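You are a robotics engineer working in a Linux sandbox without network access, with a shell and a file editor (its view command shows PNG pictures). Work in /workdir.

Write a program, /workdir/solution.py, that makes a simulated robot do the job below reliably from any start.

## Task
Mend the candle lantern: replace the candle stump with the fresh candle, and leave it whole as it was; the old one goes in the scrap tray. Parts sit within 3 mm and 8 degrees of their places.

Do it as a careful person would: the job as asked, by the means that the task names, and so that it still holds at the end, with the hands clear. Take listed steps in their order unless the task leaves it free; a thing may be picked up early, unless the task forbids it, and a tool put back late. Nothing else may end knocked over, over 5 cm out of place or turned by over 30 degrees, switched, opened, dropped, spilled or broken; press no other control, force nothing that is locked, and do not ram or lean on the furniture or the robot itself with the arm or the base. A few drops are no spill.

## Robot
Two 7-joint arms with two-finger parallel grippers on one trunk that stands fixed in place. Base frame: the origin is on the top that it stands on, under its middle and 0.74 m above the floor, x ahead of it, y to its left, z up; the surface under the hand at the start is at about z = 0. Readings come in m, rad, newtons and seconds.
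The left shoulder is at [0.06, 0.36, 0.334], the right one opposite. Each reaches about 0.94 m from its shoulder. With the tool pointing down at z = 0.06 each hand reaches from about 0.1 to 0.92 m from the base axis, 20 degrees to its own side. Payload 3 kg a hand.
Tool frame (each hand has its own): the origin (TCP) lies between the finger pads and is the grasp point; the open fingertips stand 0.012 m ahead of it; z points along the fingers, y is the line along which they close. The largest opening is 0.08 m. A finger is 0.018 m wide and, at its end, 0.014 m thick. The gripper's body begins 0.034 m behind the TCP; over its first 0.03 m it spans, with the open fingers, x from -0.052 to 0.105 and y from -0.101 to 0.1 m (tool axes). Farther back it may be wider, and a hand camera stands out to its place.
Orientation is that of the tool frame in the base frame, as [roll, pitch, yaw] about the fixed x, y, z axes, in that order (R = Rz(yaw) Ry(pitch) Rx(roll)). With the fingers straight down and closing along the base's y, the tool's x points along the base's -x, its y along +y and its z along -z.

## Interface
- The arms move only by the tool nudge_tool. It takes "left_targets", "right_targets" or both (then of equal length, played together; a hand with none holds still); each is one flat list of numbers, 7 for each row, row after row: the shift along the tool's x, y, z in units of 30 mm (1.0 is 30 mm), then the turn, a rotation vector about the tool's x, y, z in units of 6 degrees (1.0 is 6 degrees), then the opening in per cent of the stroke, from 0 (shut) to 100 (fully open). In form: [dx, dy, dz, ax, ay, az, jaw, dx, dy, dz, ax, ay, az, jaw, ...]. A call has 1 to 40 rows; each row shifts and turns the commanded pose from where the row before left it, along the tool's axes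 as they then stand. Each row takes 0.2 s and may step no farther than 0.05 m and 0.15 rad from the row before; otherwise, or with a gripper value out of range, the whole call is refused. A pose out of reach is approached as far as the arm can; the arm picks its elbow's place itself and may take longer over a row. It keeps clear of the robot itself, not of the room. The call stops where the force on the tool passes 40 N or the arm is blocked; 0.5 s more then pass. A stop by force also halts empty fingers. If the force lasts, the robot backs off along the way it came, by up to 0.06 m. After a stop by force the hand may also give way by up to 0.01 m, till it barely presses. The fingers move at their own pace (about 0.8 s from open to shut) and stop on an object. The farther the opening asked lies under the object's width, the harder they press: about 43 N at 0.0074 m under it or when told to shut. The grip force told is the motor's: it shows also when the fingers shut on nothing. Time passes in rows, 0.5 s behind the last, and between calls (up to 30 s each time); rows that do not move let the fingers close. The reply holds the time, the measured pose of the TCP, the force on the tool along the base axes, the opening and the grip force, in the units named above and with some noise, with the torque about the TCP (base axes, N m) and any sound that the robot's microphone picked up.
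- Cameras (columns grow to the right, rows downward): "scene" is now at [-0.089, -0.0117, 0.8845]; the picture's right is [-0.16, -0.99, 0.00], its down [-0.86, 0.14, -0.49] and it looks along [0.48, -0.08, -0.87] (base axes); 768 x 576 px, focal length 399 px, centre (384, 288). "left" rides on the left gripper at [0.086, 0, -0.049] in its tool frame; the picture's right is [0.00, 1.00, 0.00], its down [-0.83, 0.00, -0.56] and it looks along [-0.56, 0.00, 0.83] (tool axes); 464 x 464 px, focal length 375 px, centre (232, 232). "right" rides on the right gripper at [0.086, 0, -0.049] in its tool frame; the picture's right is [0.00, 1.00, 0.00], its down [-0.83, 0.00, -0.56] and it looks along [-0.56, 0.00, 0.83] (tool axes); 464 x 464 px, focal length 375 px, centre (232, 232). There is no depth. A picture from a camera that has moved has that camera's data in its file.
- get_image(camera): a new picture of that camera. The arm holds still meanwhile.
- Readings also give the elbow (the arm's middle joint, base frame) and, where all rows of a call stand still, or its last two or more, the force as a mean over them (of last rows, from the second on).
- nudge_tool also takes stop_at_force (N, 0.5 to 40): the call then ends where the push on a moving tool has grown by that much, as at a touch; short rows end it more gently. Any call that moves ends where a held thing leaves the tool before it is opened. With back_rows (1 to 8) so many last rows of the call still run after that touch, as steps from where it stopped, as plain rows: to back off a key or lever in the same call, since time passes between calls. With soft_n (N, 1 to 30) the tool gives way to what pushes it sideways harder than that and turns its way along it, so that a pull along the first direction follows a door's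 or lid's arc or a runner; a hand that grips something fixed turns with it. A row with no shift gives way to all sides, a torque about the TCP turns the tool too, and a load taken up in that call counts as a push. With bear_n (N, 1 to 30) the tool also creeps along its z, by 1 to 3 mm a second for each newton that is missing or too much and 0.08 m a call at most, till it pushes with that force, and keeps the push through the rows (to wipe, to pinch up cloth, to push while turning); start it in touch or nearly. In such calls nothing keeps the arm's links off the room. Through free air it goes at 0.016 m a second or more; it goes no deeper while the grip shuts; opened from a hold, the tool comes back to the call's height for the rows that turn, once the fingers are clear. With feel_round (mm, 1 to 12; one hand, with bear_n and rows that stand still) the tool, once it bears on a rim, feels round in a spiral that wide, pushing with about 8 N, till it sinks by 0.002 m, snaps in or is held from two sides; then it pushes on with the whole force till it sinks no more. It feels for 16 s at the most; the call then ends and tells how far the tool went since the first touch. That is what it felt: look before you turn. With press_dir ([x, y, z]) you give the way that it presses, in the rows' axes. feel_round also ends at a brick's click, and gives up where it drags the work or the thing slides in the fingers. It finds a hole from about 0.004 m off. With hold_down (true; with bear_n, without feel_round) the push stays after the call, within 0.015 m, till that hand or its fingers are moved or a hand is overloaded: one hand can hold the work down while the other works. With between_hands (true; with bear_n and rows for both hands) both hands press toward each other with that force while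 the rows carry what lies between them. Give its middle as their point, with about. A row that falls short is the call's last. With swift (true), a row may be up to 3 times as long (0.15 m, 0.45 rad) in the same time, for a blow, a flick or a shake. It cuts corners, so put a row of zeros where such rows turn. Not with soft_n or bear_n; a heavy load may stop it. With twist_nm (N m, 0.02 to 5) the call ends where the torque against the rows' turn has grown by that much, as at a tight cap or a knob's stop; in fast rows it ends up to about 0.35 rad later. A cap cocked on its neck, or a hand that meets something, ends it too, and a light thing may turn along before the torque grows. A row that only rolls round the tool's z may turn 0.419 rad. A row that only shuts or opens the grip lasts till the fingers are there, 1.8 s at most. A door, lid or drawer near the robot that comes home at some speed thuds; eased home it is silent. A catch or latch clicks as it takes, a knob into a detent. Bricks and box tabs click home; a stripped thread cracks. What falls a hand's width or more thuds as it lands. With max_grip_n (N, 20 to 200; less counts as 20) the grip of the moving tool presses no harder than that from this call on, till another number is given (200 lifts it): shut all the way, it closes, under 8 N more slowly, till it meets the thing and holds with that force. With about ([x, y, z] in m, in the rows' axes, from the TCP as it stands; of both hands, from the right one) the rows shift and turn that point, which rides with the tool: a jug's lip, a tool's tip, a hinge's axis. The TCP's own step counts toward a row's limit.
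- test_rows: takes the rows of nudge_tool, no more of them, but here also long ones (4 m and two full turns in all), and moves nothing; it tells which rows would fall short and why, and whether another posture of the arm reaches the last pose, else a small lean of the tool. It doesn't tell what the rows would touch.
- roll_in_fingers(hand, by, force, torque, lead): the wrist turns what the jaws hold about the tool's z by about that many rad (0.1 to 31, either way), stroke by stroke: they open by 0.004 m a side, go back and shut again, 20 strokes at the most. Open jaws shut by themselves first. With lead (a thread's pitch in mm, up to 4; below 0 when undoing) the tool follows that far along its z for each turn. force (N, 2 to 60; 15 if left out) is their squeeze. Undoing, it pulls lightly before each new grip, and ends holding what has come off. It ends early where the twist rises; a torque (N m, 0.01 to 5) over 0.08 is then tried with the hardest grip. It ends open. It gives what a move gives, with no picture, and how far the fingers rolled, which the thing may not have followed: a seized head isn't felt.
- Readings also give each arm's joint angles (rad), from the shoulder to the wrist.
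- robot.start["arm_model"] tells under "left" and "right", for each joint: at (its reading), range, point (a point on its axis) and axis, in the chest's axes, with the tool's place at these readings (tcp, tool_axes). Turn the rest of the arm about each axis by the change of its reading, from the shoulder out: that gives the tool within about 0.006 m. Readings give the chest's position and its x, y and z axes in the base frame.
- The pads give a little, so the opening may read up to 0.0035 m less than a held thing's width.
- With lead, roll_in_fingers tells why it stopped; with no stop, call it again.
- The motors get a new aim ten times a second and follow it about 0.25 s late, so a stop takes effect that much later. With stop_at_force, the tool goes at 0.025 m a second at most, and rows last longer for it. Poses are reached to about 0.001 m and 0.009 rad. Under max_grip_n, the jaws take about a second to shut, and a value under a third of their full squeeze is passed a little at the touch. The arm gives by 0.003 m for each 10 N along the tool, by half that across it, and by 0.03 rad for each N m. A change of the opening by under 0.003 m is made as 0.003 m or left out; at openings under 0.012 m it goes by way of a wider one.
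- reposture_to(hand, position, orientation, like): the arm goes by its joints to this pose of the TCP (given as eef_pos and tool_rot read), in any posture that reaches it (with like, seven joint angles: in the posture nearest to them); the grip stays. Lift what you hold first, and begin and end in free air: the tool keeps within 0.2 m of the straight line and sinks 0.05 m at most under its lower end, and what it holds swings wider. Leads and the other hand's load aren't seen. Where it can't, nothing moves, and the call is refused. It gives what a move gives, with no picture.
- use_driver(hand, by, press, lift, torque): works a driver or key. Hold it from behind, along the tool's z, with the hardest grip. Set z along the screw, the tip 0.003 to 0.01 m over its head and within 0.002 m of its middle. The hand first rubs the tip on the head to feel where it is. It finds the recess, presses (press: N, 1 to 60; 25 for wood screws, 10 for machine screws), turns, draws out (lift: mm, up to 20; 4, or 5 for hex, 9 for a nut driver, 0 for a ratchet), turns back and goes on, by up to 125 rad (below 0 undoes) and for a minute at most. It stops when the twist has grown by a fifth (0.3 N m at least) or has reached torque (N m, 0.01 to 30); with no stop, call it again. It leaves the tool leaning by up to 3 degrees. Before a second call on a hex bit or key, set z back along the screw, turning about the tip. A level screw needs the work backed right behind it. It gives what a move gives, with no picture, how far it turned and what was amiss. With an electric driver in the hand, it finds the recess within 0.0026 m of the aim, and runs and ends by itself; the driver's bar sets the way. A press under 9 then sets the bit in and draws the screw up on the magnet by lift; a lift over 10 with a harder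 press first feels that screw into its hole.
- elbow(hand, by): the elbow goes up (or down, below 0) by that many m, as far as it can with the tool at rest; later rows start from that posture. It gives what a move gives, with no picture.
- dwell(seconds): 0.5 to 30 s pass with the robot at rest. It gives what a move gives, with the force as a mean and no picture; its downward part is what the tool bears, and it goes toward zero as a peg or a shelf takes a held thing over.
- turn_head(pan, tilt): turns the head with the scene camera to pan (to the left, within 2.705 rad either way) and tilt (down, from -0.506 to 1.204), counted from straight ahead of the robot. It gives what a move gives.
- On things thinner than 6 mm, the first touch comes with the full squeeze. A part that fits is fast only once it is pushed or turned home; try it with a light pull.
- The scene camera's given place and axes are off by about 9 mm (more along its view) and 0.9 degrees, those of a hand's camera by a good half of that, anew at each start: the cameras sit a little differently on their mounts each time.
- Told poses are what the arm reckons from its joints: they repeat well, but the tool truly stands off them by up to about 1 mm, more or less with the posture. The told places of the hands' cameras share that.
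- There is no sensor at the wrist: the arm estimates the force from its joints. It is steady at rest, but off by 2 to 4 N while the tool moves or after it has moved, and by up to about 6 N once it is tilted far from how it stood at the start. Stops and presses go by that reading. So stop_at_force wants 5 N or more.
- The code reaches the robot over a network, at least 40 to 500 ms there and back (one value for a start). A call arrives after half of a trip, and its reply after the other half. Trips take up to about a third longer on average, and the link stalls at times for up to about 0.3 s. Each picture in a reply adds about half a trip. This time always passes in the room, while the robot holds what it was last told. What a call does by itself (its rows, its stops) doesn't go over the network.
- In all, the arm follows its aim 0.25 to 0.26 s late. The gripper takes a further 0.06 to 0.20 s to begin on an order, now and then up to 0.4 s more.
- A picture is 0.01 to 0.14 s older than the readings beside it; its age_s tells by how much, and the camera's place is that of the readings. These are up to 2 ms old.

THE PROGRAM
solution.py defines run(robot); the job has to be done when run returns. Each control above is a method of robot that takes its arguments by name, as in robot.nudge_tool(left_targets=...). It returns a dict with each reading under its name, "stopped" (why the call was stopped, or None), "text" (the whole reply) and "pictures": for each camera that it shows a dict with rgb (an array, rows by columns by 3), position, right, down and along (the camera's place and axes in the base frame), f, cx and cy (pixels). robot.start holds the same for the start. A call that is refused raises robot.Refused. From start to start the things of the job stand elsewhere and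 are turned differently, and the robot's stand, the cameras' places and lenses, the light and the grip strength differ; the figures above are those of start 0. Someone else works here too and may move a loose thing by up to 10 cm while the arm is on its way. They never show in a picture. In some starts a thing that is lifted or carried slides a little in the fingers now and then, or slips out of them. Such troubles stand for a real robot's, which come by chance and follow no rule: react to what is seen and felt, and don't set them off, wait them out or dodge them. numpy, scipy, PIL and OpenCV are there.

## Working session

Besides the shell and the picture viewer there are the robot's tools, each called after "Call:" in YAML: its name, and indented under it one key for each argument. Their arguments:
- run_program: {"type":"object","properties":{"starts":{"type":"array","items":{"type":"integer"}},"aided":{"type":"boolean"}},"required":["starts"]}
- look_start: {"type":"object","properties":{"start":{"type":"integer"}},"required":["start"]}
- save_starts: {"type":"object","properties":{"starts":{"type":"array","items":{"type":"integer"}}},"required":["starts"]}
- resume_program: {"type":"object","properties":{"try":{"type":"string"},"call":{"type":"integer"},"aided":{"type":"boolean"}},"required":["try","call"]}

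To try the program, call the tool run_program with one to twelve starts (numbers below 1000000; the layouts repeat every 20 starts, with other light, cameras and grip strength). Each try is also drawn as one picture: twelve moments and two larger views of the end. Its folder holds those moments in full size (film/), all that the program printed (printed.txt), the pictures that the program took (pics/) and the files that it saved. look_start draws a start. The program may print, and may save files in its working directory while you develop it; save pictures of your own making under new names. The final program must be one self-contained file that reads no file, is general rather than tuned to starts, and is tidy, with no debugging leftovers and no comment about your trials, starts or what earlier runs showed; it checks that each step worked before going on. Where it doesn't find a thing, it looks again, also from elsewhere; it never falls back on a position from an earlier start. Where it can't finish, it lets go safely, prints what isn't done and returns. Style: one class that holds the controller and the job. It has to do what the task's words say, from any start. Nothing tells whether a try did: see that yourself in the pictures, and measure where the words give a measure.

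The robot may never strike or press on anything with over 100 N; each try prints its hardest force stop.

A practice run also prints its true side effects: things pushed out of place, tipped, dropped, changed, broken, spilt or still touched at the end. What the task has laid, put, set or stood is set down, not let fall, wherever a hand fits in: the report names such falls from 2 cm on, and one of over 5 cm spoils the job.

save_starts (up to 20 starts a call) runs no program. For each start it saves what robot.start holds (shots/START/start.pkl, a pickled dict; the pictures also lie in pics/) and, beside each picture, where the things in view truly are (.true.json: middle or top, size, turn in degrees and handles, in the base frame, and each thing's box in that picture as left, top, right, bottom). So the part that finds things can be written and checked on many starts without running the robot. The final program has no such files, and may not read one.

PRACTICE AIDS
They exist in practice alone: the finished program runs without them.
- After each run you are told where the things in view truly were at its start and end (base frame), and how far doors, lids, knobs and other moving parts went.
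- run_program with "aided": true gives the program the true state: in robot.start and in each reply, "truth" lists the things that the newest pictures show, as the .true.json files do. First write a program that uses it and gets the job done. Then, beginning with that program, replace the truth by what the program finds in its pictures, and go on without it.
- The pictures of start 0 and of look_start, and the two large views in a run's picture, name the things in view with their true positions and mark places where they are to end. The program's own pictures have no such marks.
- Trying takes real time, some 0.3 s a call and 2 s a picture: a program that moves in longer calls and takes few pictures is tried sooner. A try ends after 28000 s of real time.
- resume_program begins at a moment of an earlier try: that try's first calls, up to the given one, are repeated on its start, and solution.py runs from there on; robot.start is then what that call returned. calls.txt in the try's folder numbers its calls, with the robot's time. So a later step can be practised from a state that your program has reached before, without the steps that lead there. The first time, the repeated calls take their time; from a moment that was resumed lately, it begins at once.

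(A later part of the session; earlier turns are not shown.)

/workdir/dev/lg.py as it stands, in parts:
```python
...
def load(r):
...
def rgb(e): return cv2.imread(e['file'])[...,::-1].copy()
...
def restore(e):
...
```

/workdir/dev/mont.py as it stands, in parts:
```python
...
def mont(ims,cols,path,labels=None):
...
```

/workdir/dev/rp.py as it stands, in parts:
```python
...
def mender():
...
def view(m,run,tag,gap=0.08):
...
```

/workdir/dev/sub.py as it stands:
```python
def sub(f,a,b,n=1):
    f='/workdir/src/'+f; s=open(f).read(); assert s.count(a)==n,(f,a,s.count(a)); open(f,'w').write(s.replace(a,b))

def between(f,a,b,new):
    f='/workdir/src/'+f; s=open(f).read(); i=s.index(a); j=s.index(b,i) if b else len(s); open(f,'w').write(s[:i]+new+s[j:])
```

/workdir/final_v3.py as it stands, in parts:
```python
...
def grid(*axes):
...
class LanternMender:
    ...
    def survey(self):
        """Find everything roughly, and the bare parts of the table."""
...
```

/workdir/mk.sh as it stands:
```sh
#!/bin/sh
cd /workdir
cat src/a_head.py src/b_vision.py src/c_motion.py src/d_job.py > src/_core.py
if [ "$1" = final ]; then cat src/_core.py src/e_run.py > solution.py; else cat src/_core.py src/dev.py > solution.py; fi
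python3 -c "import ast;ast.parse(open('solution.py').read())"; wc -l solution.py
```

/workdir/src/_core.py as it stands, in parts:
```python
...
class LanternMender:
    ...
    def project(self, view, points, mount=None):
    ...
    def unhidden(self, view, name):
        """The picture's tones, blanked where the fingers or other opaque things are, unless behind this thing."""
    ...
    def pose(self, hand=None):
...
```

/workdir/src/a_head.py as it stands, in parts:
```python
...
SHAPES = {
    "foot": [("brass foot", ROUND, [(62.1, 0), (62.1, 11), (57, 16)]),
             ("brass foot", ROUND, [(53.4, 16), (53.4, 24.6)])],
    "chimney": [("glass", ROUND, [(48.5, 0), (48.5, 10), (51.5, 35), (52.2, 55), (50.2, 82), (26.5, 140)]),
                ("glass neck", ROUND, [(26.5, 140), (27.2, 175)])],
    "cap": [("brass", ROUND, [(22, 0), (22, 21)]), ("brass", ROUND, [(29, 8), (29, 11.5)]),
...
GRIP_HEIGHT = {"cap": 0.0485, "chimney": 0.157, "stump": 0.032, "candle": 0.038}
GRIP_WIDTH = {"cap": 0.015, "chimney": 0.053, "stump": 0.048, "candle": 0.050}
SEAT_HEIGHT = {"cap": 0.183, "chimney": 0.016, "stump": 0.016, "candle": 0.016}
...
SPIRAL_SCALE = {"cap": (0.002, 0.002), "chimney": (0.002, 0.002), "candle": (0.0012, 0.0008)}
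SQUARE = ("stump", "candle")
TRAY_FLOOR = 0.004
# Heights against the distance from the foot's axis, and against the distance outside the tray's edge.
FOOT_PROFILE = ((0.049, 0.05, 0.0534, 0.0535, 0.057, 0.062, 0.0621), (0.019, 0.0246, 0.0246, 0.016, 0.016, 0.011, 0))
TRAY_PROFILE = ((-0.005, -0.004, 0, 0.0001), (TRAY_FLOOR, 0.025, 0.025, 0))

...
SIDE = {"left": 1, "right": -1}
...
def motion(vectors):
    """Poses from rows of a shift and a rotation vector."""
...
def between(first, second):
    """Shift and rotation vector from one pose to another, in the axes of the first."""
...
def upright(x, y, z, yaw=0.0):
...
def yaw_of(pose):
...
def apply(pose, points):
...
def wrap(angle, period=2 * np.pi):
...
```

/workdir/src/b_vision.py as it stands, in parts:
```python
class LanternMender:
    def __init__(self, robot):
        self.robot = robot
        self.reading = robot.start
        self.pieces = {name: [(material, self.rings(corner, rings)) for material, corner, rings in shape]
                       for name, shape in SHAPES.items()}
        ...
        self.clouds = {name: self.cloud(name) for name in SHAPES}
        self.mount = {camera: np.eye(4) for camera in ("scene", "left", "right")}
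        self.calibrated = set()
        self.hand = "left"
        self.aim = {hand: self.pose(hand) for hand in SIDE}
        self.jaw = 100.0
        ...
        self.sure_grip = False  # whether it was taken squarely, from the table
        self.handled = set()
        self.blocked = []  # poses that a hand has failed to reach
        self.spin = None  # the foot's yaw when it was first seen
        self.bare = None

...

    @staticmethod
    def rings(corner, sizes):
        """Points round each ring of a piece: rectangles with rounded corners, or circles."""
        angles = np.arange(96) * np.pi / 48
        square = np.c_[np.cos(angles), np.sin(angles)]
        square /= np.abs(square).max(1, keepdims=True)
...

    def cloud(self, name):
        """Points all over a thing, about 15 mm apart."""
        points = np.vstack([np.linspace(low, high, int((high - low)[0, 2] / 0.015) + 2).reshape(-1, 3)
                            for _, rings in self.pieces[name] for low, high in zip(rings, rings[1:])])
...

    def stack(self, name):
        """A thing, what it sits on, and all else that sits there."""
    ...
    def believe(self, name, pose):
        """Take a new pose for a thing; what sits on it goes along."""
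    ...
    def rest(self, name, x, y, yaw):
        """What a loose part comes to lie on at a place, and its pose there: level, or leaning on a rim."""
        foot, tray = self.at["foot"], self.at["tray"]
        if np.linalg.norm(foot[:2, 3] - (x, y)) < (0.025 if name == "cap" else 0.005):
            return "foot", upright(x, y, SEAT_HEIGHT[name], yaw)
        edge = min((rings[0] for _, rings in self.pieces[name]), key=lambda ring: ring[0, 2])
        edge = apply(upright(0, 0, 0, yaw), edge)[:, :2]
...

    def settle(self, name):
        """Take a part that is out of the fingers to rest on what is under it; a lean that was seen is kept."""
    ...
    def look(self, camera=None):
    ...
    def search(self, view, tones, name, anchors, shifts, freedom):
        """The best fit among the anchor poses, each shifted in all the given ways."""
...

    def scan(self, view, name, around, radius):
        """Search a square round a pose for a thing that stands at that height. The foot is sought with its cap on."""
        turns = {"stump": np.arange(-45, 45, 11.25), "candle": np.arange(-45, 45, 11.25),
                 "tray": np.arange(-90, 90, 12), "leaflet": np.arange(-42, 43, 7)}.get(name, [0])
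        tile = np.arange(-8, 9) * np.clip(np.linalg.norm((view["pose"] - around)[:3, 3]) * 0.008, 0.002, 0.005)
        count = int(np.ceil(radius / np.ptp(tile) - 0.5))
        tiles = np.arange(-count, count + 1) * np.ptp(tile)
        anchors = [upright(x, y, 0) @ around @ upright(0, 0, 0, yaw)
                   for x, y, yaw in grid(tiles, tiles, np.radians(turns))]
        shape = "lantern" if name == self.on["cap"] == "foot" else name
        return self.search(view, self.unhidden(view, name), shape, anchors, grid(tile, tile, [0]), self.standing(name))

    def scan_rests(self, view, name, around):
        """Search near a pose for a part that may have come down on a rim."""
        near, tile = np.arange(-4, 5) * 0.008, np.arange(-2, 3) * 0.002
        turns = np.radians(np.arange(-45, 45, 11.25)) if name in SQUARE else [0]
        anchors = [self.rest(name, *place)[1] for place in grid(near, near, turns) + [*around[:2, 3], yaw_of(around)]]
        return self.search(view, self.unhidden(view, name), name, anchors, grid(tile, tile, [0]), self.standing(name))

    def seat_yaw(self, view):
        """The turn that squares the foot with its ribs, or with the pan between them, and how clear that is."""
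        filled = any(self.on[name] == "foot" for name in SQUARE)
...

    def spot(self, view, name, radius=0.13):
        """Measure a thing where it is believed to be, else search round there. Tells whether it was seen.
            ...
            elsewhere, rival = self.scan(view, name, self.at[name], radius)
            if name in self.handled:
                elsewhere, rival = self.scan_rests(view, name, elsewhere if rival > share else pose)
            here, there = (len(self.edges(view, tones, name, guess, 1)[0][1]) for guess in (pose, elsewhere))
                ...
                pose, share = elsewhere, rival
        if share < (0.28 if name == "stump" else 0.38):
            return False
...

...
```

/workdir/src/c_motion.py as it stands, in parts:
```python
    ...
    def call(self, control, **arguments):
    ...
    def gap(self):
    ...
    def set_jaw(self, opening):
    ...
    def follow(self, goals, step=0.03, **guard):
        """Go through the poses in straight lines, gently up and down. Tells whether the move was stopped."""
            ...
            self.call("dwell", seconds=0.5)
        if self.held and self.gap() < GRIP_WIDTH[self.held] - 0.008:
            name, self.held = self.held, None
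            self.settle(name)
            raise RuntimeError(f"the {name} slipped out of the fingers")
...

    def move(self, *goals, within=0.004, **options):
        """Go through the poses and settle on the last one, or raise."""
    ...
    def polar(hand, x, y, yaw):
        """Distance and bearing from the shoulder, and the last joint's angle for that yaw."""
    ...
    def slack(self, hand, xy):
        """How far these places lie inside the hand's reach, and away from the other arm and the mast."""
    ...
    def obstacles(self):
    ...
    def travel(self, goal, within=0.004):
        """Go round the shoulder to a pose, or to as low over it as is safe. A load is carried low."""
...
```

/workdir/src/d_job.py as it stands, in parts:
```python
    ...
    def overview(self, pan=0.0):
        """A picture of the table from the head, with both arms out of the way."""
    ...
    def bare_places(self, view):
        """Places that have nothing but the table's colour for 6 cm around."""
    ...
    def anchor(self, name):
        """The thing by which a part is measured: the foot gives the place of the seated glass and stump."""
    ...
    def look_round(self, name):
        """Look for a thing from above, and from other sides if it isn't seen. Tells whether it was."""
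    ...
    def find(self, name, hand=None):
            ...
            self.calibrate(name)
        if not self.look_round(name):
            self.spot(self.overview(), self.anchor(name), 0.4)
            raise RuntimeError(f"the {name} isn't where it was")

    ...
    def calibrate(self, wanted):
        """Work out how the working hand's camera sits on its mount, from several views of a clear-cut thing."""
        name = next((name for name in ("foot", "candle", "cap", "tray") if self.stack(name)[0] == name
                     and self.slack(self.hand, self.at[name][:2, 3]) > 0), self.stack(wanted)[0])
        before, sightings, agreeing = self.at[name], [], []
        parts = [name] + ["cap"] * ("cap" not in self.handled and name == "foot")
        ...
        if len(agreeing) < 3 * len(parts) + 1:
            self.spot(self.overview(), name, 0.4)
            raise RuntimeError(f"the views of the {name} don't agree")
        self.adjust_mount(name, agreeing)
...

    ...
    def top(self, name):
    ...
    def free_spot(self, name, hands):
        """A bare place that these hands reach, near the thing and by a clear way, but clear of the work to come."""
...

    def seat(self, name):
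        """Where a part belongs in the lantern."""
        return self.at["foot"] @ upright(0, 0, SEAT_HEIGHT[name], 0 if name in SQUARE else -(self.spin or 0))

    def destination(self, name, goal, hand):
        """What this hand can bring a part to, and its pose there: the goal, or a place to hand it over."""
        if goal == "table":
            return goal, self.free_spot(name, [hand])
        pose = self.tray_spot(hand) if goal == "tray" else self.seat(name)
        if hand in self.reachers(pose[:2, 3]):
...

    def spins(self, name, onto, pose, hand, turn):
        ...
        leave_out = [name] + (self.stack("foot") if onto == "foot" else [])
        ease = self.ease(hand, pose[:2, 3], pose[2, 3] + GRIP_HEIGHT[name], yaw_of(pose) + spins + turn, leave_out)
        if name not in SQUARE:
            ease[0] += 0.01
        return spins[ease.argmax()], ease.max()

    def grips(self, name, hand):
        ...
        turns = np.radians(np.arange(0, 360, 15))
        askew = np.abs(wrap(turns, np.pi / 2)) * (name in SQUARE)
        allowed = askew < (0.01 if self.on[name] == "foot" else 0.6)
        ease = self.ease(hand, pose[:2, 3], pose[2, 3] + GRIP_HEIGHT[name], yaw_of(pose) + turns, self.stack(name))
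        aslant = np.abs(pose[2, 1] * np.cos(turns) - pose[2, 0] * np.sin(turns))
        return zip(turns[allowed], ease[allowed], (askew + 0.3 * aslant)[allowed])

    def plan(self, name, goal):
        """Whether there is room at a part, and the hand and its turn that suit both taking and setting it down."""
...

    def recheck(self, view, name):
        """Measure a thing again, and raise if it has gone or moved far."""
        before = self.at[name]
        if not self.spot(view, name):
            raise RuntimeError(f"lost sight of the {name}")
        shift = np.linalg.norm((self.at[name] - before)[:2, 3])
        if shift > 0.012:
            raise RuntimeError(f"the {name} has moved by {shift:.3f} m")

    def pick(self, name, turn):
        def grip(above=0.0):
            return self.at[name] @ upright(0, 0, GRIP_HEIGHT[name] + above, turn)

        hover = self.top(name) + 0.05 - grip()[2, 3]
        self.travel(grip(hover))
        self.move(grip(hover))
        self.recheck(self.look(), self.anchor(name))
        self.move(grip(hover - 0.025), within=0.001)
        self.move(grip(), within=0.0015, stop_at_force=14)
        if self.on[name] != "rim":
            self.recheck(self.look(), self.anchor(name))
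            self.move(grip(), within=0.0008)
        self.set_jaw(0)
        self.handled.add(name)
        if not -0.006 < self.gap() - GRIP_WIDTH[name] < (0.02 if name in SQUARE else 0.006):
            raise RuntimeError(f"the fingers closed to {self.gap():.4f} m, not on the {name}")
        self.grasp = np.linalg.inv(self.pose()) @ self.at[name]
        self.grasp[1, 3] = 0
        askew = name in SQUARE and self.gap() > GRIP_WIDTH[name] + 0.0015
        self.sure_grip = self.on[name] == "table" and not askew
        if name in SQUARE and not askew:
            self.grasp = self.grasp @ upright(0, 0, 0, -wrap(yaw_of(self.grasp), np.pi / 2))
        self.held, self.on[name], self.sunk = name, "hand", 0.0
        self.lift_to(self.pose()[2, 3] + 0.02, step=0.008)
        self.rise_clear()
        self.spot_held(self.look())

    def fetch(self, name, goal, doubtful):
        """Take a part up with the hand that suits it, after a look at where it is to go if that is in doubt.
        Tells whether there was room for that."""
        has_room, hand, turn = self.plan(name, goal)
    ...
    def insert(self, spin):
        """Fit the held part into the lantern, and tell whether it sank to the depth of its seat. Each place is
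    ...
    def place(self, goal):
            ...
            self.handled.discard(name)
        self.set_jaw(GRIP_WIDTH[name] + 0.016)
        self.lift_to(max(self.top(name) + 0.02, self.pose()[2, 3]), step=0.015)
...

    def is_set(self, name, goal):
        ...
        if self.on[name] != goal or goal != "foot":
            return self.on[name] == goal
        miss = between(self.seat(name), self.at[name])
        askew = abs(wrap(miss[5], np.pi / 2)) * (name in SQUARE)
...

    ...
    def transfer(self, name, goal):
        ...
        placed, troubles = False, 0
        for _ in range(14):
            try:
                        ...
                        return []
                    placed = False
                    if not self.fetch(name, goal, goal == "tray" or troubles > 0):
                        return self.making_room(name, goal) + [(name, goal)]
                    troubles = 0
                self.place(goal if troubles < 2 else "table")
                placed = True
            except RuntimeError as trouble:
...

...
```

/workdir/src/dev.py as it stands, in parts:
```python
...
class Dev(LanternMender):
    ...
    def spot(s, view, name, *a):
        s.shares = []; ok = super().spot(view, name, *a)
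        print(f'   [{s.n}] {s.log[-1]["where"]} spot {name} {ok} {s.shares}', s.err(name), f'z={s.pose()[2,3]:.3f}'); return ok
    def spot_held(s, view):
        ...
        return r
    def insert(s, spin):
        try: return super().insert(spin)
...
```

```bash
cd /workdir && python3 - <<'E'
import sys; sys.path.insert(0,'dev')
from sub import sub, between
sub('a_head.py','''SQUARE = ("stump", "candle")
''','''SQUARE = ("stump", "candle")
# Tilts in degrees at which a fallen part comes to lie, and the height and width of the waist it is then taken by.
LYING = {"cap": (130, 90), "candle": (95,)}
WAIST = {"cap": (0.016, 0.056), "candle": (0.036, 0.05)}
''')
between('b_vision.py','        self.pieces = {name:','        self.mount = {','''        self.pieces, self.clouds, self.tilt, self.grip_height, self.grip_width = {}, {}, {}, {}, {}
        for name in SHAPES:
            self.model(name)
        self.pieces["lantern"] = self.pieces["foot"] + [(material, rings + (0, 0, SEAT_HEIGHT["cap"]))
                                                        for material, rings in self.pieces["cap"]]
''')
sub('b_vision.py','''    def cloud(self, name):
''','''    def model(self, name, tilt=0):
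        """Take a thing to stand upright, or to lie tilted with its top toward -x and its waist over its origin."""
        pieces = [(material, self.rings(corner, rings)) for material, corner, rings in SHAPES[name]]
        height, width = WAIST[name] if tilt else (GRIP_HEIGHT.get(name), GRIP_WIDTH.get(name))
        if tilt:
            turn = motion([0, 0, 0, 0, -np.radians(tilt), 0]) @ upright(0, 0, -height)
            rise = -min(apply(turn, rings)[..., 2].min() for _, rings in pieces)
            pieces = [(material, apply(turn, rings) + (0, 0, rise)) for material, rings in pieces]
            height = rise + 0.003
        self.pieces[name], self.tilt[name], self.grip_height[name], self.grip_width[name] = pieces, tilt, height, width
        self.clouds[name] = self.cloud(name)

    def cloud(self, name):
''')
sub('b_vision.py','int((high - low)[0, 2] / 0.015) + 2)','int(np.abs(high - low).max() / 0.015) + 2)')
sub('b_vision.py','''    @staticmethod
    def standing(name):
        """The motions that are open to a thing that stands upright."""
        return np.diag([0.01, 0.01, 0, 0, 0, 0.2])[[0, 1] if name in ("foot", "chimney", "cap") else [0, 1, 5]]
''','''    def standing(self, name):
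        """The motions that are open to a thing that stays on a level."""
        is_round = name in ("foot", "chimney", "cap") and not self.tilt[name]
        return np.diag([0.01, 0.01, 0, 0, 0, 0.2])[[0, 1] if is_round else [0, 1, 5]]
''')
sub('b_vision.py','''        tile = np.arange(-8, 9) * np.clip(''','''        turns = np.arange(0, 360, 15) if self.tilt[name] else turns
        tile = np.arange(-8, 9) * np.clip(''')
E
./mk.sh >/dev/null; cat > dev/lie.py <<'E'
import sys; sys.path.insert(0,'/workdir/dev')
from rp import *
import time
from multiprocessing import Pool
def cases():
    out=[]
    for r in ('021_start120','021_start121','021_start123','021_start124','021_start125','022_start127','022_start133'):
        d='/workdir/runs/'+r; L=load(d); k=0
        for i,e in enumerate(L):
            for n in ('cap','candle'):
                t=e['truth'].get(n)
                if t and t.get('tilt',0)>60 and e['held']!=n and e['cam']!='scene' and k<6: out.append((d,i,n)); k+=1
    return out
def one(c):
    d,i,n=c; e=load(d)[i]; m,v=restore(e); t=e['truth'][n]; m.handled={n,'cap','chimney'}; tc=np.array(t['centre'])
    m.model(n); m.on[n]='table'; b=upright(tc[0]+.03,tc[1]-.04,0); m.at[n]=b
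    p,s=m.scan(v,n,b,0.13); r=f"{d[-8:]} {e['n']} {n} t{t['tilt']} z{m.pose()[2,3]:.2f} up {s:.2f} off {np.linalg.norm(p[:2,3]-tc[:2])*1000:3.0f} |"
    for tilt in LYING[n]:
        m.model(n,tilt); t0=time.time(); q,w=m.scan(v,n,p,0.02); c=apply(q,np.array([-(HH[n]-WAIST[n][0])*np.sin(np.radians(tilt)),0,0]))
        r+=f" {tilt}: {w:.2f} off {np.linalg.norm(c[:2]-tc[:2])*1000:3.0f} yaw {np.degrees(yaw_of(q)):4.0f} {time.time()-t0:.1f}s"
    m.model(n); return r
if __name__=='__main__':
    with Pool(2) as P:
        for r in P.imap(one,cases()): print(r)
E
timeout 550 python3 dev/lie.py
```

```text
start120 272 cap t130 z0.32 up 0.48 off   9 | 130: 0.84 off   1 yaw -180 0.1s 90: 0.42 off  13 yaw -140 0.1s
start120 274 cap t130 z0.32 up 0.52 off   8 | 130: 0.76 off   2 yaw  179 0.1s 90: 0.48 off  10 yaw   -0 0.1s
start120 276 cap t130 z0.32 up 0.40 off  14 | 130: 0.67 off   2 yaw -178 0.1s 90: 0.51 off   6 yaw  -89 0.1s
start120 281 cap t130 z0.32 up 0.58 off   6 | 130: 0.82 off  13 yaw   41 0.1s 90: 0.42 off   4 yaw  126 0.1s
start120 285 cap t130 z0.32 up 0.68 off   5 | 130: 0.77 off  12 yaw   53 0.1s 90: 0.44 off   5 yaw  134 0.1s
start120 289 cap t130 z0.32 up 0.69 off   5 | 130: 0.75 off  12 yaw   52 0.1s 90: 0.44 off  14 yaw  -24 0.1s
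start121 324 cap t130 z0.32 up 0.00 off 294 | 130: 0.00 off 355 yaw    0 0.1s 90: 0.00 off 356 yaw    0 0.1s
start121 326 cap t130 z0.32 up 0.00 off 294 | 130: 0.00 off 355 yaw    0 0.1s 90: 0.00 off 356 yaw    0 0.1s
start121 328 cap t130 z0.32 up 0.00 off 294 | 130: 0.00 off 355 yaw    0 0.1s 90: 0.00 off 356 yaw    0 0.1s
start121 331 cap t130 z0.24 up 0.00 off 294 | 130: 0.00 off 355 yaw    0 0.1s 90: 0.00 off 356 yaw    0 0.1s
start121 334 cap t130 z0.17 up 0.00 off 294 | 130: 0.00 off 355 yaw    0 0.1s 90: 0.00 off 356 yaw    0 0.1s
start121 339 cap t130 z0.26 up 0.00 off 294 | 130: 0.00 off 355 yaw    0 0.1s 90: 0.00 off 356 yaw    0 0.1s
start123 399 cap t130 z0.32 up 0.46 off   8 | 130: 0.77 off   2 yaw  168 0.1s 90: 0.41 off   1 yaw  141 0.1s
start123 401 cap t130 z0.32 up 0.71 off   6 | 130: 0.80 off   3 yaw  172 0.1s 90: 0.76 off   2 yaw -163 0.1s
start123 403 cap t130 z0.32 up 0.45 off   8 | 130: 0.80 off   2 yaw  170 0.1s 90: 0.48 off   7 yaw  151 0.1s
start123 407 cap t130 z0.10 up 0.42 off   4 | 130: 0.94 off   1 yaw  170 0.6s 90: 0.52 off   3 yaw  180 0.6s
start123 411 cap t130 z0.05 up 0.35 off   1 | 130: 0.95 off   3 yaw -173 0.7s 90: 0.50 off   4 yaw -180 0.7s
start123 418 cap t129 z0.32 up 0.44 off   9 | 130: 0.75 off   1 yaw  165 0.1s 90: 0.42 off  13 yaw  -66 0.1s
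start124 187 candle t95 z0.32 up 0.34 off 112 | 95: 0.38 off 113 yaw  131 0.1s
start124 189 candle t95 z0.32 up 0.36 off  10 | 95: 0.70 off   2 yaw  -70 0.1s
start124 191 candle t95 z0.32 up 0.47 off  27 | 95: 0.52 off   1 yaw  -70 0.1s
start124 193 candle t95 z0.32 up 0.29 off   8 | 95: 0.64 off   1 yaw  -71 0.1s
start124 195 candle t95 z0.32 up 0.36 off  11 | 95: 0.70 off   2 yaw  -70 0.1s
start124 197 candle t95 z0.32 up 0.29 off   9 | 95: 0.54 off   2 yaw  -69 0.1s
start125 192 candle t95 z0.32 up 0.49 off   3 | 95: 0.59 off   1 yaw  -83 0.1s
start125 194 candle t95 z0.32 up 0.49 off   4 | 95: 0.60 off   1 yaw  -83 0.1s
start125 196 candle t95 z0.32 up 0.36 off   4 | 95: 0.61 off   1 yaw  -83 0.1s
start125 198 candle t95 z0.32 up 0.50 off   3 | 95: 0.60 off   1 yaw  -83 0.1s
start125 202 candle t95 z0.11 up 0.20 off  25 | 95: 0.64 off   1 yaw  -83 0.7s
start125 205 candle t95 z0.32 up 0.35 off   4 | 95: 0.63 off   1 yaw  -83 0.1s
start127 135 candle t95 z0.32 up 0.28 off   2 | 95: 0.63 off   1 yaw   96 0.1s
start127 137 candle t95 z0.32 up 0.42 off   4 | 95: 0.55 off   1 yaw   96 0.1s
start127 140 candle t95 z0.32 up 0.43 off   9 | 95: 0.69 off  12 yaw    5 0.1s
start127 142 candle t95 z0.32 up 0.31 off   4 | 95: 0.62 off   1 yaw   96 0.1s
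start127 144 candle t95 z0.32 up 0.40 off   4 | 95: 0.52 off   1 yaw   96 0.1s
start127 146 candle t95 z0.32 up 0.30 off 126 | 95: 0.42 off 136 yaw  101 0.1s
start133 287 candle t90 z0.26 up 0.48 off  12 | 95: 0.72 off  10 yaw   88 0.1s
start133 294 candle t90 z0.29 up 0.48 off  10 | 95: 0.77 off   7 yaw   88 0.1s
start133 300 candle t90 z0.21 up 0.00 off 294 | 95: 0.00 off 351 yaw  -45 0.1s
start133 308 candle t90 z0.32 up 0.00 off 170 | 95: 0.00 off 143 yaw   56 0.1s
start133 310 candle t90 z0.32 up 0.32 off  14 | 95: 0.30 off  16 yaw   88 0.1s
start133 312 candle t90 z0.32 up 0.38 off  30 | 95: 0.40 off  22 yaw   69 0.1s
```

```bash
cd /workdir && cat > /tmp/a.py <<'E'
import sys; sys.path.insert(0,'/workdir/dev')
from rp import *
ims=[];lab=[]
for r,n,name in (('021_start121',324,'cap'),('021_start121',334,'cap'),('021_start120',276,'cap'),('021_start120',281,'cap'),('022_start133',287,'candle'),('022_start133',308,'candle'),('021_start124',187,'candle'),('022_start127',140,'candle')):
    e=[e for e in load('/workdir/runs/'+r) if e['n']==n][0]; m,v=restore(e); m.handled={name}; t=m.unhidden(v,name); im=rgb(e); im[np.isnan(t[...,0])]//=2
    u=m.project(v,np.array(e['truth'][name]['centre'])); cv2.circle(im,tuple(u.astype(int).tolist()),4,(255,0,0),-1); ims.append(cv2.resize(im,(380,380))); lab.append(f'{r[-3:]} {n}'); print(r,n,e['truth'][name]['centre'],e['at']['foot'][:2,3])
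mont(ims,4,'/tmp/m.png',lab)
E
python3 /tmp/a.py
```

```text
021_start121 324 [-0.205, 0.586, -0.719] [ 0.35 -0.02]
021_start121 334 [-0.167, 0.607, -0.719] [ 0.35 -0.02]
021_start120 276 [0.037, -0.24, 0.021] [0.25 0.  ]
021_start120 281 [0.036, -0.24, 0.021] [0.25 0.  ]
022_start133 287 [0.307, -0.084, 0.05] [ 0.31 -0.04]
022_start133 308 [0.307, -0.085, 0.05] [ 0.31 -0.04]
021_start124 187 [0.343, 0.02, 0.028] [ 0.37 -0.11]
022_start127 140 [0.344, 0.143, 0.028] [ 0.32 -0.02]
```

View /tmp/m.png

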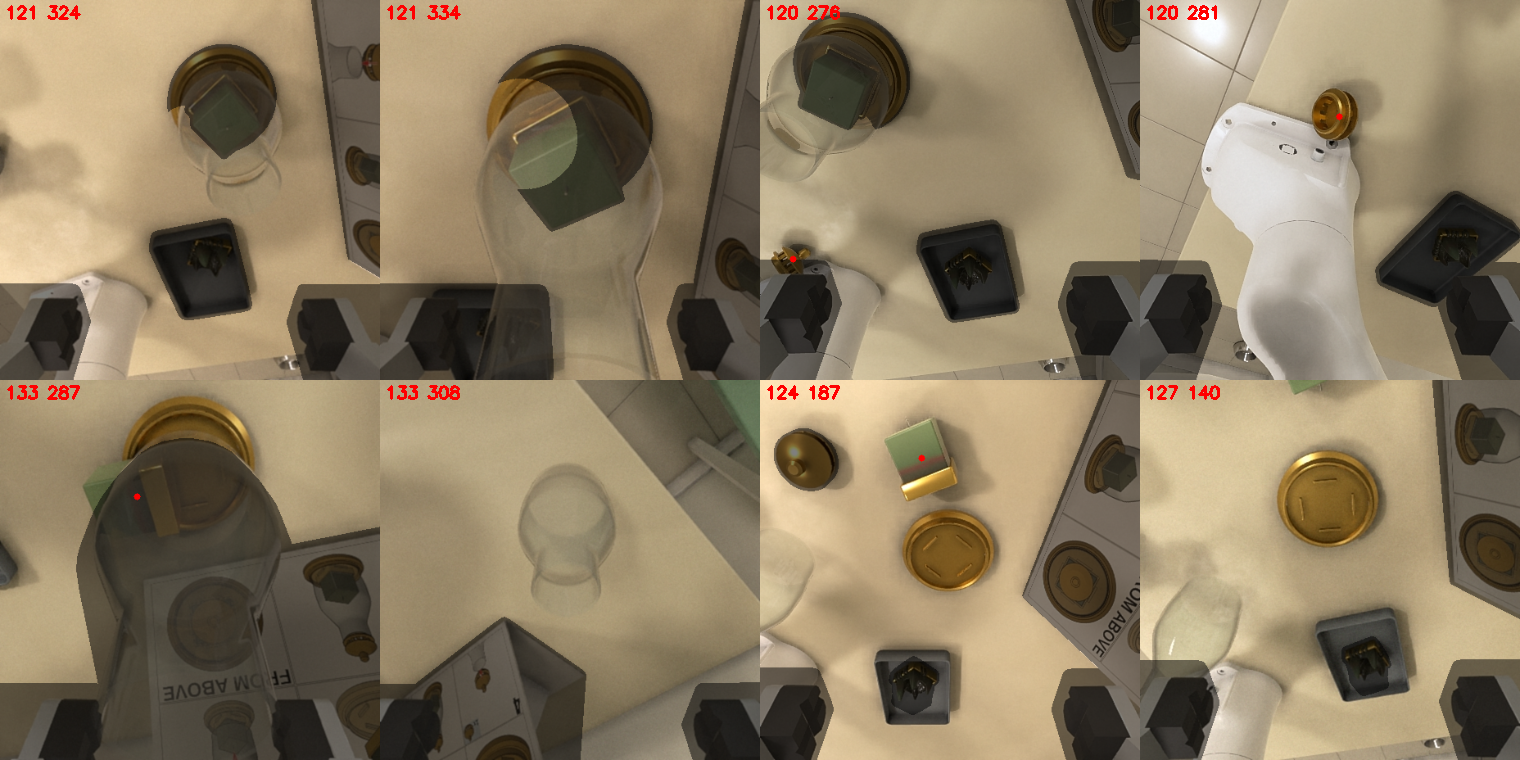

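```bash
cd /workdir && python3 - <<'E'
import sys; sys.path.insert(0,'dev')
from sub import sub, between
sub('b_vision.py','''        self.handled = set()
''','''        self.handled = set()
        self.fallen = set()  # parts that may not be upright
''')
between('b_vision.py','    def scan(self, view','    def scan_rests','''    def scan(self, view, name, around, radius):
        """Search a square round a pose for a thing that stands at that height. The foot is sought with its cap on;
        from close above, where the two look alike, the cap is sought first, since it is seen whole."""
        turns = {"stump": np.arange(-45, 45, 11.25), "candle": np.arange(-45, 45, 11.25),
                 "tray": np.arange(-90, 90, 12), "leaflet": np.arange(-42, 43, 7)}.get(name, [0])
        turns = np.arange(0, 360, 15) if self.tilt[name] else turns
        shape = "lantern" if name == self.on["cap"] == "foot" else name
        if shape == "lantern" and view["camera"] != "scene":
            cap, _ = self.scan(view, "cap", around @ upright(0, 0, SEAT_HEIGHT["cap"]), radius)
            shape, around, radius = name, cap @ upright(0, 0, -SEAT_HEIGHT["cap"]), 0
        tile = np.arange(-8, 9) * np.clip(np.linalg.norm((view["pose"] - around)[:3, 3]) * 0.008, 0.002, 0.005)
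        count = int(np.ceil(radius / np.ptp(tile) - 0.5))
        tiles = np.arange(-count, count + 1) * np.ptp(tile)
        anchors = [upright(x, y, 0) @ around @ upright(0, 0, 0, yaw)
                   for x, y, yaw in grid(tiles, tiles, np.radians(turns))]
        return self.search(view, self.unhidden(view, name), shape, anchors, grid(tile, tile, [0]), self.standing(name))

''')
sub('b_vision.py','''    def seat_yaw(self, view):
''','''    def scan_tilts(self, view, name, pose, share, radius):
        """Better the fit of a fallen part by trying each way that it may lie on the table, and model it so."""
        around = upright(*(pose if share > 0.6 else self.at[name])[:2, 3], 0)
        radius = 0.02 if share > 0.6 else radius
        best = self.tilt[name]
        for tilt in (0, *LYING[name]):
            self.model(name, tilt)
            elsewhere, rival = self.scan(view, name, around, radius)
            if rival > max(share + 0.05, 0.5):
                best, pose, share = tilt, elsewhere, rival
        self.model(name, best)
        return pose, share

    def seat_yaw(self, view):
''')
sub('b_vision.py','''            if name in self.handled:
                elsewhere, rival = self.scan_rests''','''            if name in self.handled and not self.tilt[name]:
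                elsewhere, rival = self.scan_rests''')
sub('b_vision.py','''        if share < (0.28 if name''','''        if name in self.fallen and name in LYING:
            pose, share = self.scan_tilts(view, name, pose, share, radius)
        if share < (0.28 if name''')
sub('b_vision.py','''        foot, tray = self.at["foot"], self.at["tray"]
''','''        foot, tray = self.at["foot"], self.at["tray"]
        if self.tilt[name]:
            return "table", upright(x, y, 0, yaw)
''')
E
./mk.sh >/dev/null; cat > dev/first.py <<'E'
# first calibration views: old and new way of finding the lantern
import sys; sys.path.insert(0,'/workdir/dev')
from rp import *
from multiprocessing import Pool
old={}; exec(open('/workdir/final_v3.py').read(),old)
def truth(s):
    T=json.load(open(glob.glob(f'/workdir/shots/{s%20}/pics/*scene.true.json')[0])); T=T['things'] if isinstance(T,dict) else T
    out={}
    for f in glob.glob(f'/workdir/shots/{s%20}/pics/*.true.json'):
        T=json.load(open(f)); T=T['things'] if isinstance(T,dict) else T
        for t in T:
            for k,n in NM.items():
                if t['name']==n: out[k]=upright(*t.get('centre',t.get('top'))[:2],0,np.radians(t['yaw']))
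    return out
def one(d):
    s=int(d.split('start')[1]); T=truth(s); run=os.path.basename(d)
    tags=[os.path.basename(f)[:-4] for f in sorted(glob.glob(d+'/pics/*.png')) if not os.path.basename(f).startswith('000')]
    if len(tags)<3 or 'scene' not in tags[0] or 'scene' in tags[1] or 'foot' not in T: return None
    m=mender(); v0=view(m,run,tags[0]); m.overview=lambda pan=0: v0
    try: m.survey()
    except RuntimeError: return None
    v=view(m,run,tags[1]); u=m.project(v,T['foot'][:3,3])
    if np.abs(u-232).max()>150: return None
    o=old['LanternMender'](m.robot); o.reading,o.hand=m.reading,m.hand
    at=dict(m.at); r=[]; rng=np.random.default_rng(s)
    for k in range(3):
        a=rng.uniform(0,6.3); sh=upright(*(0.09*np.array([np.cos(a),np.sin(a)])*(k>0)),0)
        for x in (o,m):
            x.at=dict(at); x.believe('foot',sh@at['foot']); ok=x.spot(v,'foot'); e=np.linalg.norm((x.at['foot']-T['foot'])[:2,3])
            r.append('ok' if e<0.015 else 'WRONG' if ok else 'miss')
    return run,r
if __name__=='__main__':
    import collections; c=collections.Counter()
    ds=[d for d in sorted(glob.glob('/workdir/runs/0[123]*_start*')) if int(os.path.basename(d)[:3])>=19]
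    with Pool(2) as P:
        for r in P.imap(one,ds):
            if r:
                for i,x in enumerate(r[1]): c[('old','new')[i%2],i>1,x]+=1
                if set(r[1][1::2])!={'ok'} or r[1][0]!='ok': print(r,flush=True)
    print(sorted(c.items()))
E
export OMP_NUM_THREADS=1; timeout 570 python3 dev/first.py
```

```text
('019_start110', ['ok', 'ok', 'ok', 'ok', 'ok', 'miss'])
('020_start116', ['ok', 'ok', 'ok', 'miss', 'ok', 'ok'])
('020_start119', ['ok', 'ok', 'ok', 'miss', 'ok', 'ok'])
('023_start143', ['ok', 'ok', 'miss', 'miss', 'miss', 'miss'])
('024_start157', ['miss', 'ok', 'miss', 'ok', 'miss', 'ok'])
('026_start1004', ['ok', 'ok', 'ok', 'miss', 'ok', 'miss'])
('031_start4010', ['ok', 'miss', 'ok', 'ok', 'ok', 'ok'])
```

```bash
cd /workdir && python3 - <<'E'
import sys; sys.path.insert(0,'dev')
from sub import sub, between
between('b_vision.py','    def scan(self, view','    def scan_rests','''    def scan(self, view, name, around, radius):
        """Search a square round a pose for a thing that stands at that height. The foot is sought with its cap on;
        from close above, where the two look alike, the cap is sought first, since it is seen whole."""
        turns = {"stump": np.arange(-45, 45, 11.25), "candle": np.arange(-45, 45, 11.25),
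                 "tray": np.arange(-90, 90, 12), "leaflet": np.arange(-42, 43, 7)}.get(name, [0])
        turns = np.arange(0, 360, 15) if self.tilt[name] else turns
        shape, shares = "lantern" if name == self.on["cap"] == "foot" else name, []
        if shape == "lantern" and view["camera"] != "scene":
            cap, share = self.scan(view, "cap", around @ upright(0, 0, SEAT_HEIGHT["cap"]), radius)
            shape, shares, around, radius = name, [share], cap @ upright(0, 0, -SEAT_HEIGHT["cap"]), 0
        tile = np.arange(-8, 9) * np.clip(np.linalg.norm((view["pose"] - around)[:3, 3]) * 0.008, 0.002, 0.005)
        count = int(np.ceil(radius / np.ptp(tile) - 0.5))
        tiles = np.arange(-count, count + 1) * np.ptp(tile)
        anchors = [upright(x, y, 0) @ around @ upright(0, 0, 0, yaw)
                   for x, y, yaw in grid(tiles, tiles, np.radians(turns))]
        tones, shifts = self.unhidden(view, name), grid(tile, tile, [0])
        pose, share = self.search(view, tones, shape, anchors, shifts, self.standing(name))
        return pose, np.mean([share, *shares])

''')
s=open('dev/first.py').read()
s=s.replace('''    m=mender(); v0=view(m,run,tags[0]); m.overview=lambda pan=0: v0
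    try: m.survey()
    except RuntimeError: return None
''','''    m=mender(); off=upright(*np.random.default_rng(s).normal(0,0.013,2),0)
    if 'tray' not in T or 'leaflet' not in T: return None
    m.at={k:off@p for k,p in T.items()}; m.at['leaflet']=m.at['leaflet']; m.at.update({p:m.at['foot']@upright(0,0,SEAT_HEIGHT[p]) for p in ('cap','chimney','stump')})
''')
open('dev/first.py','w').write(s)
E
./mk.sh >/dev/null; export OMP_NUM_THREADS=1; timeout 570 python3 dev/first.py
```

```text
('019_start110', ['ok', 'ok', 'ok', 'miss', 'ok', 'ok'])
('020_start116', ['ok', 'ok', 'ok', 'ok', 'ok', 'miss'])
('021_start125', ['miss', 'ok', 'miss', 'ok', 'miss', 'ok'])
('022_start129', ['ok', 'ok', 'ok', 'ok', 'ok', 'miss'])
('023_start143', ['ok', 'ok', 'miss', 'miss', 'ok', 'miss'])
('023_start144', ['ok', 'ok', 'ok', 'miss', 'ok', 'ok'])
('026_start1004', ['ok', 'ok', 'ok', 'miss', 'ok', 'miss'])
('029_start3001', ['ok', 'ok', 'ok', 'miss', 'ok', 'ok'])
('030_start2020', ['ok', 'ok', 'ok', 'ok', 'ok', 'miss'])
[(('new', False, 'ok'), 92), (('new', True, 'miss'), 10), (('new', True, 'ok'), 174), (('old', False, 'miss'), 1), (('old', False, 'ok'), 91), (('old', True, 'WRONG'), 1), (('old', True, 'miss'), 8), (('old', True, 'ok'), 175)]
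```

```bash
cd /workdir && python3 - <<'E'
import sys; sys.path.insert(0,'dev')
from sub import sub, between
sub('a_head.py','''TRAY_FLOOR = 0.004
''','''LEAN = np.radians([-25, 60])  # how far the hand can lean at the table, camera down and camera up
TRAY_FLOOR = 0.004
''')
sub('b_vision.py','''        self.calibrated = set()
''','''        self.calibrated = set()
        self.disagreements = 0  # calibrations that have failed
''')
sub('c_motion.py','''self.gap() < GRIP_WIDTH[self.held] - 0.008:
            name, self.held = self.held, None
''','''self.gap() < self.grip_width[self.held] - 0.008:
            name, self.held = self.held, None
            self.fallen.add(name)
''')
sub('d_job.py','''        name = next((name for name in ("foot", "candle", "cap", "tray") if self.stack(name)[0] == name
                     and self.slack(self.hand, self.at[name][:2, 3]) > 0), self.stack(wanted)[0])
''','''        names = [name for name in ("foot", "candle", "cap", "tray") if self.stack(name)[0] == name
                 and self.slack(self.hand, self.at[name][:2, 3]) > 0] or self.stack(wanted)[:1]
        name = names[self.disagreements // 2 % len(names)]
''')
sub('d_job.py','''            self.spot(self.overview(), name, 0.4)
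            raise RuntimeError(f"the views''','''            self.disagreements += 1
            self.spot(self.overview(), name, 0.4)
            raise RuntimeError(f"the views''')
sub('d_job.py','''        if not self.look_round(name):
''','''        if not self.look_round(name):
            self.fallen.add(name)
''')
sub('d_job.py','''    def seat(self, name):
''','''    def leaning_room(self, name, hand, stances):
        """For rows of x, y, yaw: how much room and reach a hand has to spare for leaning far over there."""
        x, y, yaw = np.transpose(stances)
        swept = np.c_[x, y] + np.linspace(-0.05, 0.2, 6)[:, None, None] * np.c_[np.cos(yaw), np.sin(yaw)]
        others = KDTree(np.vstack([cloud[:, :2] for other, cloud in self.obstacles() if other != name]))
        distance, _, twist = self.polar(hand, x, y, yaw)
        return np.min([others.query(swept)[0].min(0) - 0.12, 0.1 - np.abs(distance - 0.52),
                       0.1 * (0.6 - np.abs(twist + 1.8))], 0)

    def tipping_spot(self, name, hand):
        """A pose on the bare table at which a lying part can be tipped up, and the room to spare there."""
        stances = np.vstack([np.c_[self.bare, np.full(len(self.bare), yaw)] for yaw in np.radians(range(0, 360, 15))])
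        room = self.leaning_room(name, hand, stances).clip(max=0.03)
        best = (room - 0.02 * np.linalg.norm(stances[:, :2] - self.at[name][:2, 3], axis=1)).argmax()
        return upright(*stances[best, :2], 0, stances[best, 2]), room[best]

    def can_tip(self, name):
        """Whether a part lies so that the working hand can tip it up where it is."""
        stance = (*self.at[name][:2, 3], yaw_of(self.at[name]))
        return self.tilt[name] and (self.leaning_room(name, self.hand, [stance])[0]
                                    > self.tipping_spot(name, self.hand)[1] - 0.03)

    def seat(self, name):
''')
sub('d_job.py','''        if goal == "table":
            return goal, self.free_spot(name, [hand])
''','''        if self.tilt[name]:
            return "table", self.tipping_spot(name, hand)[0]
        if goal == "table":
            return goal, self.free_spot(name, [hand])
''')
sub('d_job.py','''        ease = self.ease(hand, pose[:2, 3], pose[2, 3] + GRIP_HEIGHT[name], yaw_of(pose) + spins + turn, leave_out)
        if name not in SQUARE:
            ease[0] += 0.01
''','''        z = pose[2, 3] + self.grip_height[name]
        ease = self.ease(hand, pose[:2, 3], z, yaw_of(pose) + spins + turn, leave_out)
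        if self.tilt[name]:
            ease *= 1 - 0.3 * np.abs(wrap(spins))
        elif name not in SQUARE:
            ease[0] += 0.01
''')
sub('d_job.py','''        askew = np.abs(wrap(turns, np.pi / 2)) * (name in SQUARE)
''','''        askew = np.abs(wrap(turns, np.pi) if self.tilt[name] else wrap(turns, np.pi / 2) * (name in SQUARE))
''')
sub('d_job.py','''        ease = self.ease(hand, pose[:2, 3], pose[2, 3] + GRIP_HEIGHT[name], yaw_of(pose) + turns, self.stack(name))
''','''        z = pose[2, 3] + self.grip_height[name]
        ease = self.ease(hand, pose[:2, 3], z, yaw_of(pose) + turns, self.stack(name))
''')
between('d_job.py','    def recheck(self','        self.grasp = np.linalg.inv(self.pose()) @ self.at[name]','''    def recheck(self, view, name):
        """Measure a thing again, and raise if it has gone, moved far, or lies another way."""
        before, tilt = self.at[name], self.tilt[name]
        if not self.spot(view, name):
            raise RuntimeError(f"lost sight of the {name}")
        change = between(before, self.at[name])
        if np.hypot(*change[:2]) > 0.012:
            raise RuntimeError(f"the {name} has moved by {np.hypot(*change[:2]):.3f} m")
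        if self.tilt[name] != tilt or (tilt and abs(change[5]) > 0.3):
            raise RuntimeError(f"the {name} doesn't lie as it seemed to")

    def close_on(self, name, turn, lean=0.0):
        """Bring the fingers round a part, with a look from above it and one from there, and shut them on it."""
        def grip(above=0.0):
            return self.at[name] @ upright(0, 0, self.grip_height[name] + above, turn)

        hover = self.top(name) + 0.05 - grip()[2, 3]
        self.travel(grip(hover))
        self.move(grip(hover))
        self.recheck(self.look(), self.anchor(name))
        self.move(grip(hover - 0.025), within=0.001)
        self.move(grip(), within=0.0015, stop_at_force=14)
        if self.on[name] != "rim":
            self.recheck(self.look(), self.anchor(name))
            self.move(grip() @ motion([0, 0, 0, 0, lean, 0]), within=0.0008)
        self.set_jaw(0)
        self.handled.add(name)
        if not -0.006 < self.gap() - self.grip_width[name] < (0.02 if name in SQUARE or self.tilt[name] else 0.006):
            raise RuntimeError(f"the fingers closed to {self.gap():.4f} m, not on the {name}")

    def tip_up(self, name):
        """Turn a lying part about the line of the fingers, far enough for it to come to stand when it is let go."""
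        self.close_on(name, 0, LEAN[0])
        level = upright(*self.pose()[:3, 3], yaw_of(self.pose()))
        back, over = (motion([0, 0, 0, 0, lean, 0]) for lean in LEAN)
        raised = level @ upright(0, 0, 0.03)
        self.move(raised @ back, raised @ over, step=0.008)
        self.follow([upright(*level[:2, 3], 0.032, yaw_of(level)) @ over], step=0.002, stop_at_force=10)
        self.set_jaw(0.08)
        self.move(self.aim[self.hand] @ upright(0, 0, 0.06), level @ upright(0.05, 0, 0.1), step=0.01)
        self.model(name)

    def pick(self, name, turn):
        self.close_on(name, turn)
        if not self.tilt[name]:
            self.fallen.discard(name)
''')
sub('d_job.py','self.set_jaw(GRIP_WIDTH[name] + 0.016)','self.set_jaw(self.grip_width[name] + 0.016)')
sub('d_job.py','''            return self.on[name] == goal
''','''            return self.on[name] == goal and not self.tilt[name]
''')
sub('d_job.py','''                    placed = False
                    if not self.fetch''','''                    placed = False
                    if self.can_tip(name):
                        self.tip_up(name)
                        placed = True
                        continue
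                    if not self.fetch''')
sub('d_job.py','for _ in range(14):','for _ in range(18):')
sub('dev.py',"    def insert(s, spin):","""    def tip_up(s, name):
        print(f'   [{s.n}] TIP', name, s.hand, s.tilt[name], s.at[name][:2, 3], s.polar(s.hand, *s.at[name][:2, 3], yaw_of(s.at[name]))); super().tip_up(name)
    def insert(s, spin):""")
sub('dev.py',"spot {name} {ok} {s.shares}'","spot {name} {ok} {\"LYING %d\" % s.tilt[name] if s.tilt[name] else \"\"} {s.shares if len(s.shares) < 9 else s.shares[:1] + [max(s.shares[i:i + 4]) for i in range(len(s.shares) - 12, len(s.shares), 4)]}'")
E
cat > src/chaos2.py <<'E'
# practice only: lays the held part on its side, or lets it go, to practise the recovery
class Chaos(Dev):
    def __init__(s, robot):
        super().__init__(robot)
        s.rng = np.random.default_rng(int(abs(robot.start['left_eef_pos'][0] * 1e4 + robot.start['right_eef_pos'][1] * 1e4 + robot.start['pictures']['scene']['rgb'][::50, ::50].sum())))
        s.todo = CHAOS(s.rng); print('   chaos', s.todo)
    def place(s, goal):
        for item in s.todo:
            name, when, z, lean = item
            if s.held == name and when == goal:
                s.todo.remove(item)
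                d = np.linalg.norm(s.bare - s.at['foot'][:2, 3], axis=1)
                tree = KDTree(np.vstack([c[:, :2] for n, c in s.obstacles() if n != name]))
                ok = s.bare[(d > 0.14) & (d < 0.22) & (s.slack(s.hand, s.bare) > 0.04) & (tree.query(s.bare)[0] > 0.08)]
                xy = ok[s.rng.integers(len(ok))]; b = s.polar(s.hand, *xy, 0)[1]
                yaws = b + SIDE[s.hand] * np.linspace(-2.4, 0.6, 16); e = s.ease(s.hand, xy, z, yaws); good = yaws[e >= min(0.028, e.max())]
                pose = upright(*xy, z, good[s.rng.integers(len(good))]); s.travel(pose)
                s.move(s.aim[s.hand] @ motion([0, 0, 0, 0, lean, 0]))
                print(f'   [{s.n}] CHAOS drop', item, s.pose()[:3, 3])
                s.set_jaw(0.08); s.call('dwell', seconds=1.5)
                s.held = None; s.fallen.add(name); s.settle(name)
                raise RuntimeError(f'the {name} slipped out of the fingers')
        return super().place(goal)
    def transfer(s, name, goal):
        if not s.todo and STOP and name == 'chimney': raise RuntimeError('enough')
        return super().transfer(name, goal)
Dev = Chaos
E
cat > mkc2.sh <<'E'
#!/bin/sh
cd /workdir; ./mk.sh >/dev/null; (cat solution.py; echo "CHAOS = lambda rng: $1"; echo "STOP = $2"; cat src/chaos2.py) > /tmp/s.py; mv /tmp/s.py solution.py; python3 -c "import ast;ast.parse(open('solution.py').read())"
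E
chmod +x mkc2.sh; ./mkc2.sh "[('cap','table',0.085,0.9)]" True; timeout 100 python3 /dev/stdin <<'E'
import sys; sys.path.insert(0,'/workdir/dev')
from rp import *
import time
run='031_start4017'
m=mender(); v0=view(m,run,'011_scene'); m.overview=lambda pan=0: v0; m.survey()
v=view(m,run,'017_left'); print(m.spot(v,'foot'), m.at['foot'][:3,3])
m.on['cap']='table'; m.model('cap',130); m.at['cap']=upright(.2,.15,0,1); print(m.grip_height, m.top('cap'))
t=time.time(); print(m.tipping_spot('cap','left'),m.tipping_spot('cap','right'), time.time()-t); print(m.can_tip('cap'), m.plan('cap','foot'))
E
```

```text
True [0.33 0.06 0.  ]
{'foot': None, 'chimney': 0.157, 'cap': np.float64(0.029714802118256136), 'candle': 0.038, 'stump': 0.032, 'tray': None, 'leaflet': None, 'finger': None, 'mast': None, 'arm base': None} 0.05407239184619882
(array([[ 0.26,  0.97,  0.  ,  0.6 ],
       [-0.97,  0.26,  0.  ,  0.48],
       [ 0.  ,  0.  ,  1.  ,  0.  ],
       [ 0.  ,  0.  ,  0.  ,  1.  ]]), np.float64(0.03)) (array([[-0.97, -0.26,  0.  ,  0.1 ],
       [ 0.26, -0.97,  0.  ,  0.14],
       [ 0.  ,  0.  ,  1.  ,  0.  ],
       [ 0.  ,  0.  ,  0.  ,  1.  ]]), np.float64(0.0023248844561342547)) 0.07327842712402344
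False (np.True_, 'right', np.float64(0.0))
```

```bash
cd /workdir && python3 - <<'E'
import sys; sys.path.insert(0,'dev')
from sub import sub, between
sub('d_job.py','''        return np.min([others.query(swept)[0].min(0) - 0.12, 0.1 - np.abs(distance - 0.52),
                       0.1 * (0.6 - np.abs(twist + 1.8))], 0)
''','''        return np.min([others.query(swept)[0].min(0) - 0.12, self.bare[:, 0].max() - swept[..., 0].max(0),
                       0.14 - np.abs(distance - 0.53), 0.1 * (0.7 - np.abs(twist + 1.75))], 0)
''')
E
./mkc2.sh "[('cap','table',0.085,0.9)]" True; timeout 500 python3 /dev/stdin <<'E'
import sys; sys.path.insert(0,'/workdir/dev')
from rp import *
for d in sorted(glob.glob('/workdir/runs/02[23]_start*'))[:24:2]:
    L=load(d); e=[e for e in L if e['on']['chimney']=='table' and e['on']['cap']=='table' and not e['held']][0]; m,v=restore(L[0]); m.bare=m.bare_places(v); m,v=restore(e)
    m.model('candle',95); m.handled={'cap','chimney'}
    r=[m.tipping_spot('candle',h) for h in SIDE]; m.model('candle')
    print(d[-8:], m.bare[:,0].max().round(2), [(p[:2,3].round(2).tolist(),round(np.degrees(yaw_of(p))),round(float(k),3)) for p,k in r])
E
```

```text
start126 0.64 [([0.5, 0.54], -45, -0.008), ([0.5, -0.54], 60, 0.03)]
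start128 0.64 [([0.1, -0.12], -150, -0.012), ([0.16, 0.12], 165, 0.006)]
start130 0.64 [([0.48, 0.54], -45, 0.014), ([0.3, 0.06], 150, 0.009)]
start132 0.64 [([0.48, 0.46], -105, 0.03), ([0.46, -0.54], 60, 0.023)]
start134 0.64 [([0.46, 0.38], -135, 0.004), ([0.48, -0.54], 60, 0.03)]
start136 0.64 [([0.42, 0.5], -120, -0.004), ([0.5, -0.54], 60, 0.024)]
start138 0.64 [([0.54, 0.54], -120, -0.001), ([0.34, 0.1], -150, -0.026)]
start140 0.64 [([0.46, 0.54], -90, 0.03), ([0.5, -0.54], 60, 0.028)]
start142 0.64 [([0.48, 0.54], -30, -0.024), ([0.5, -0.42], 75, 0.03)]
start144 0.64 [([0.48, 0.38], -120, 0.029), ([0.58, -0.54], 105, 0.025)]
start146 0.64 [([0.56, 0.54], -60, -0.021), ([0.5, -0.54], 60, 0.03)]
start148 0.64 [([0.1, -0.12], -150, -0.014), ([0.16, 0.12], 165, 0.006)]
```

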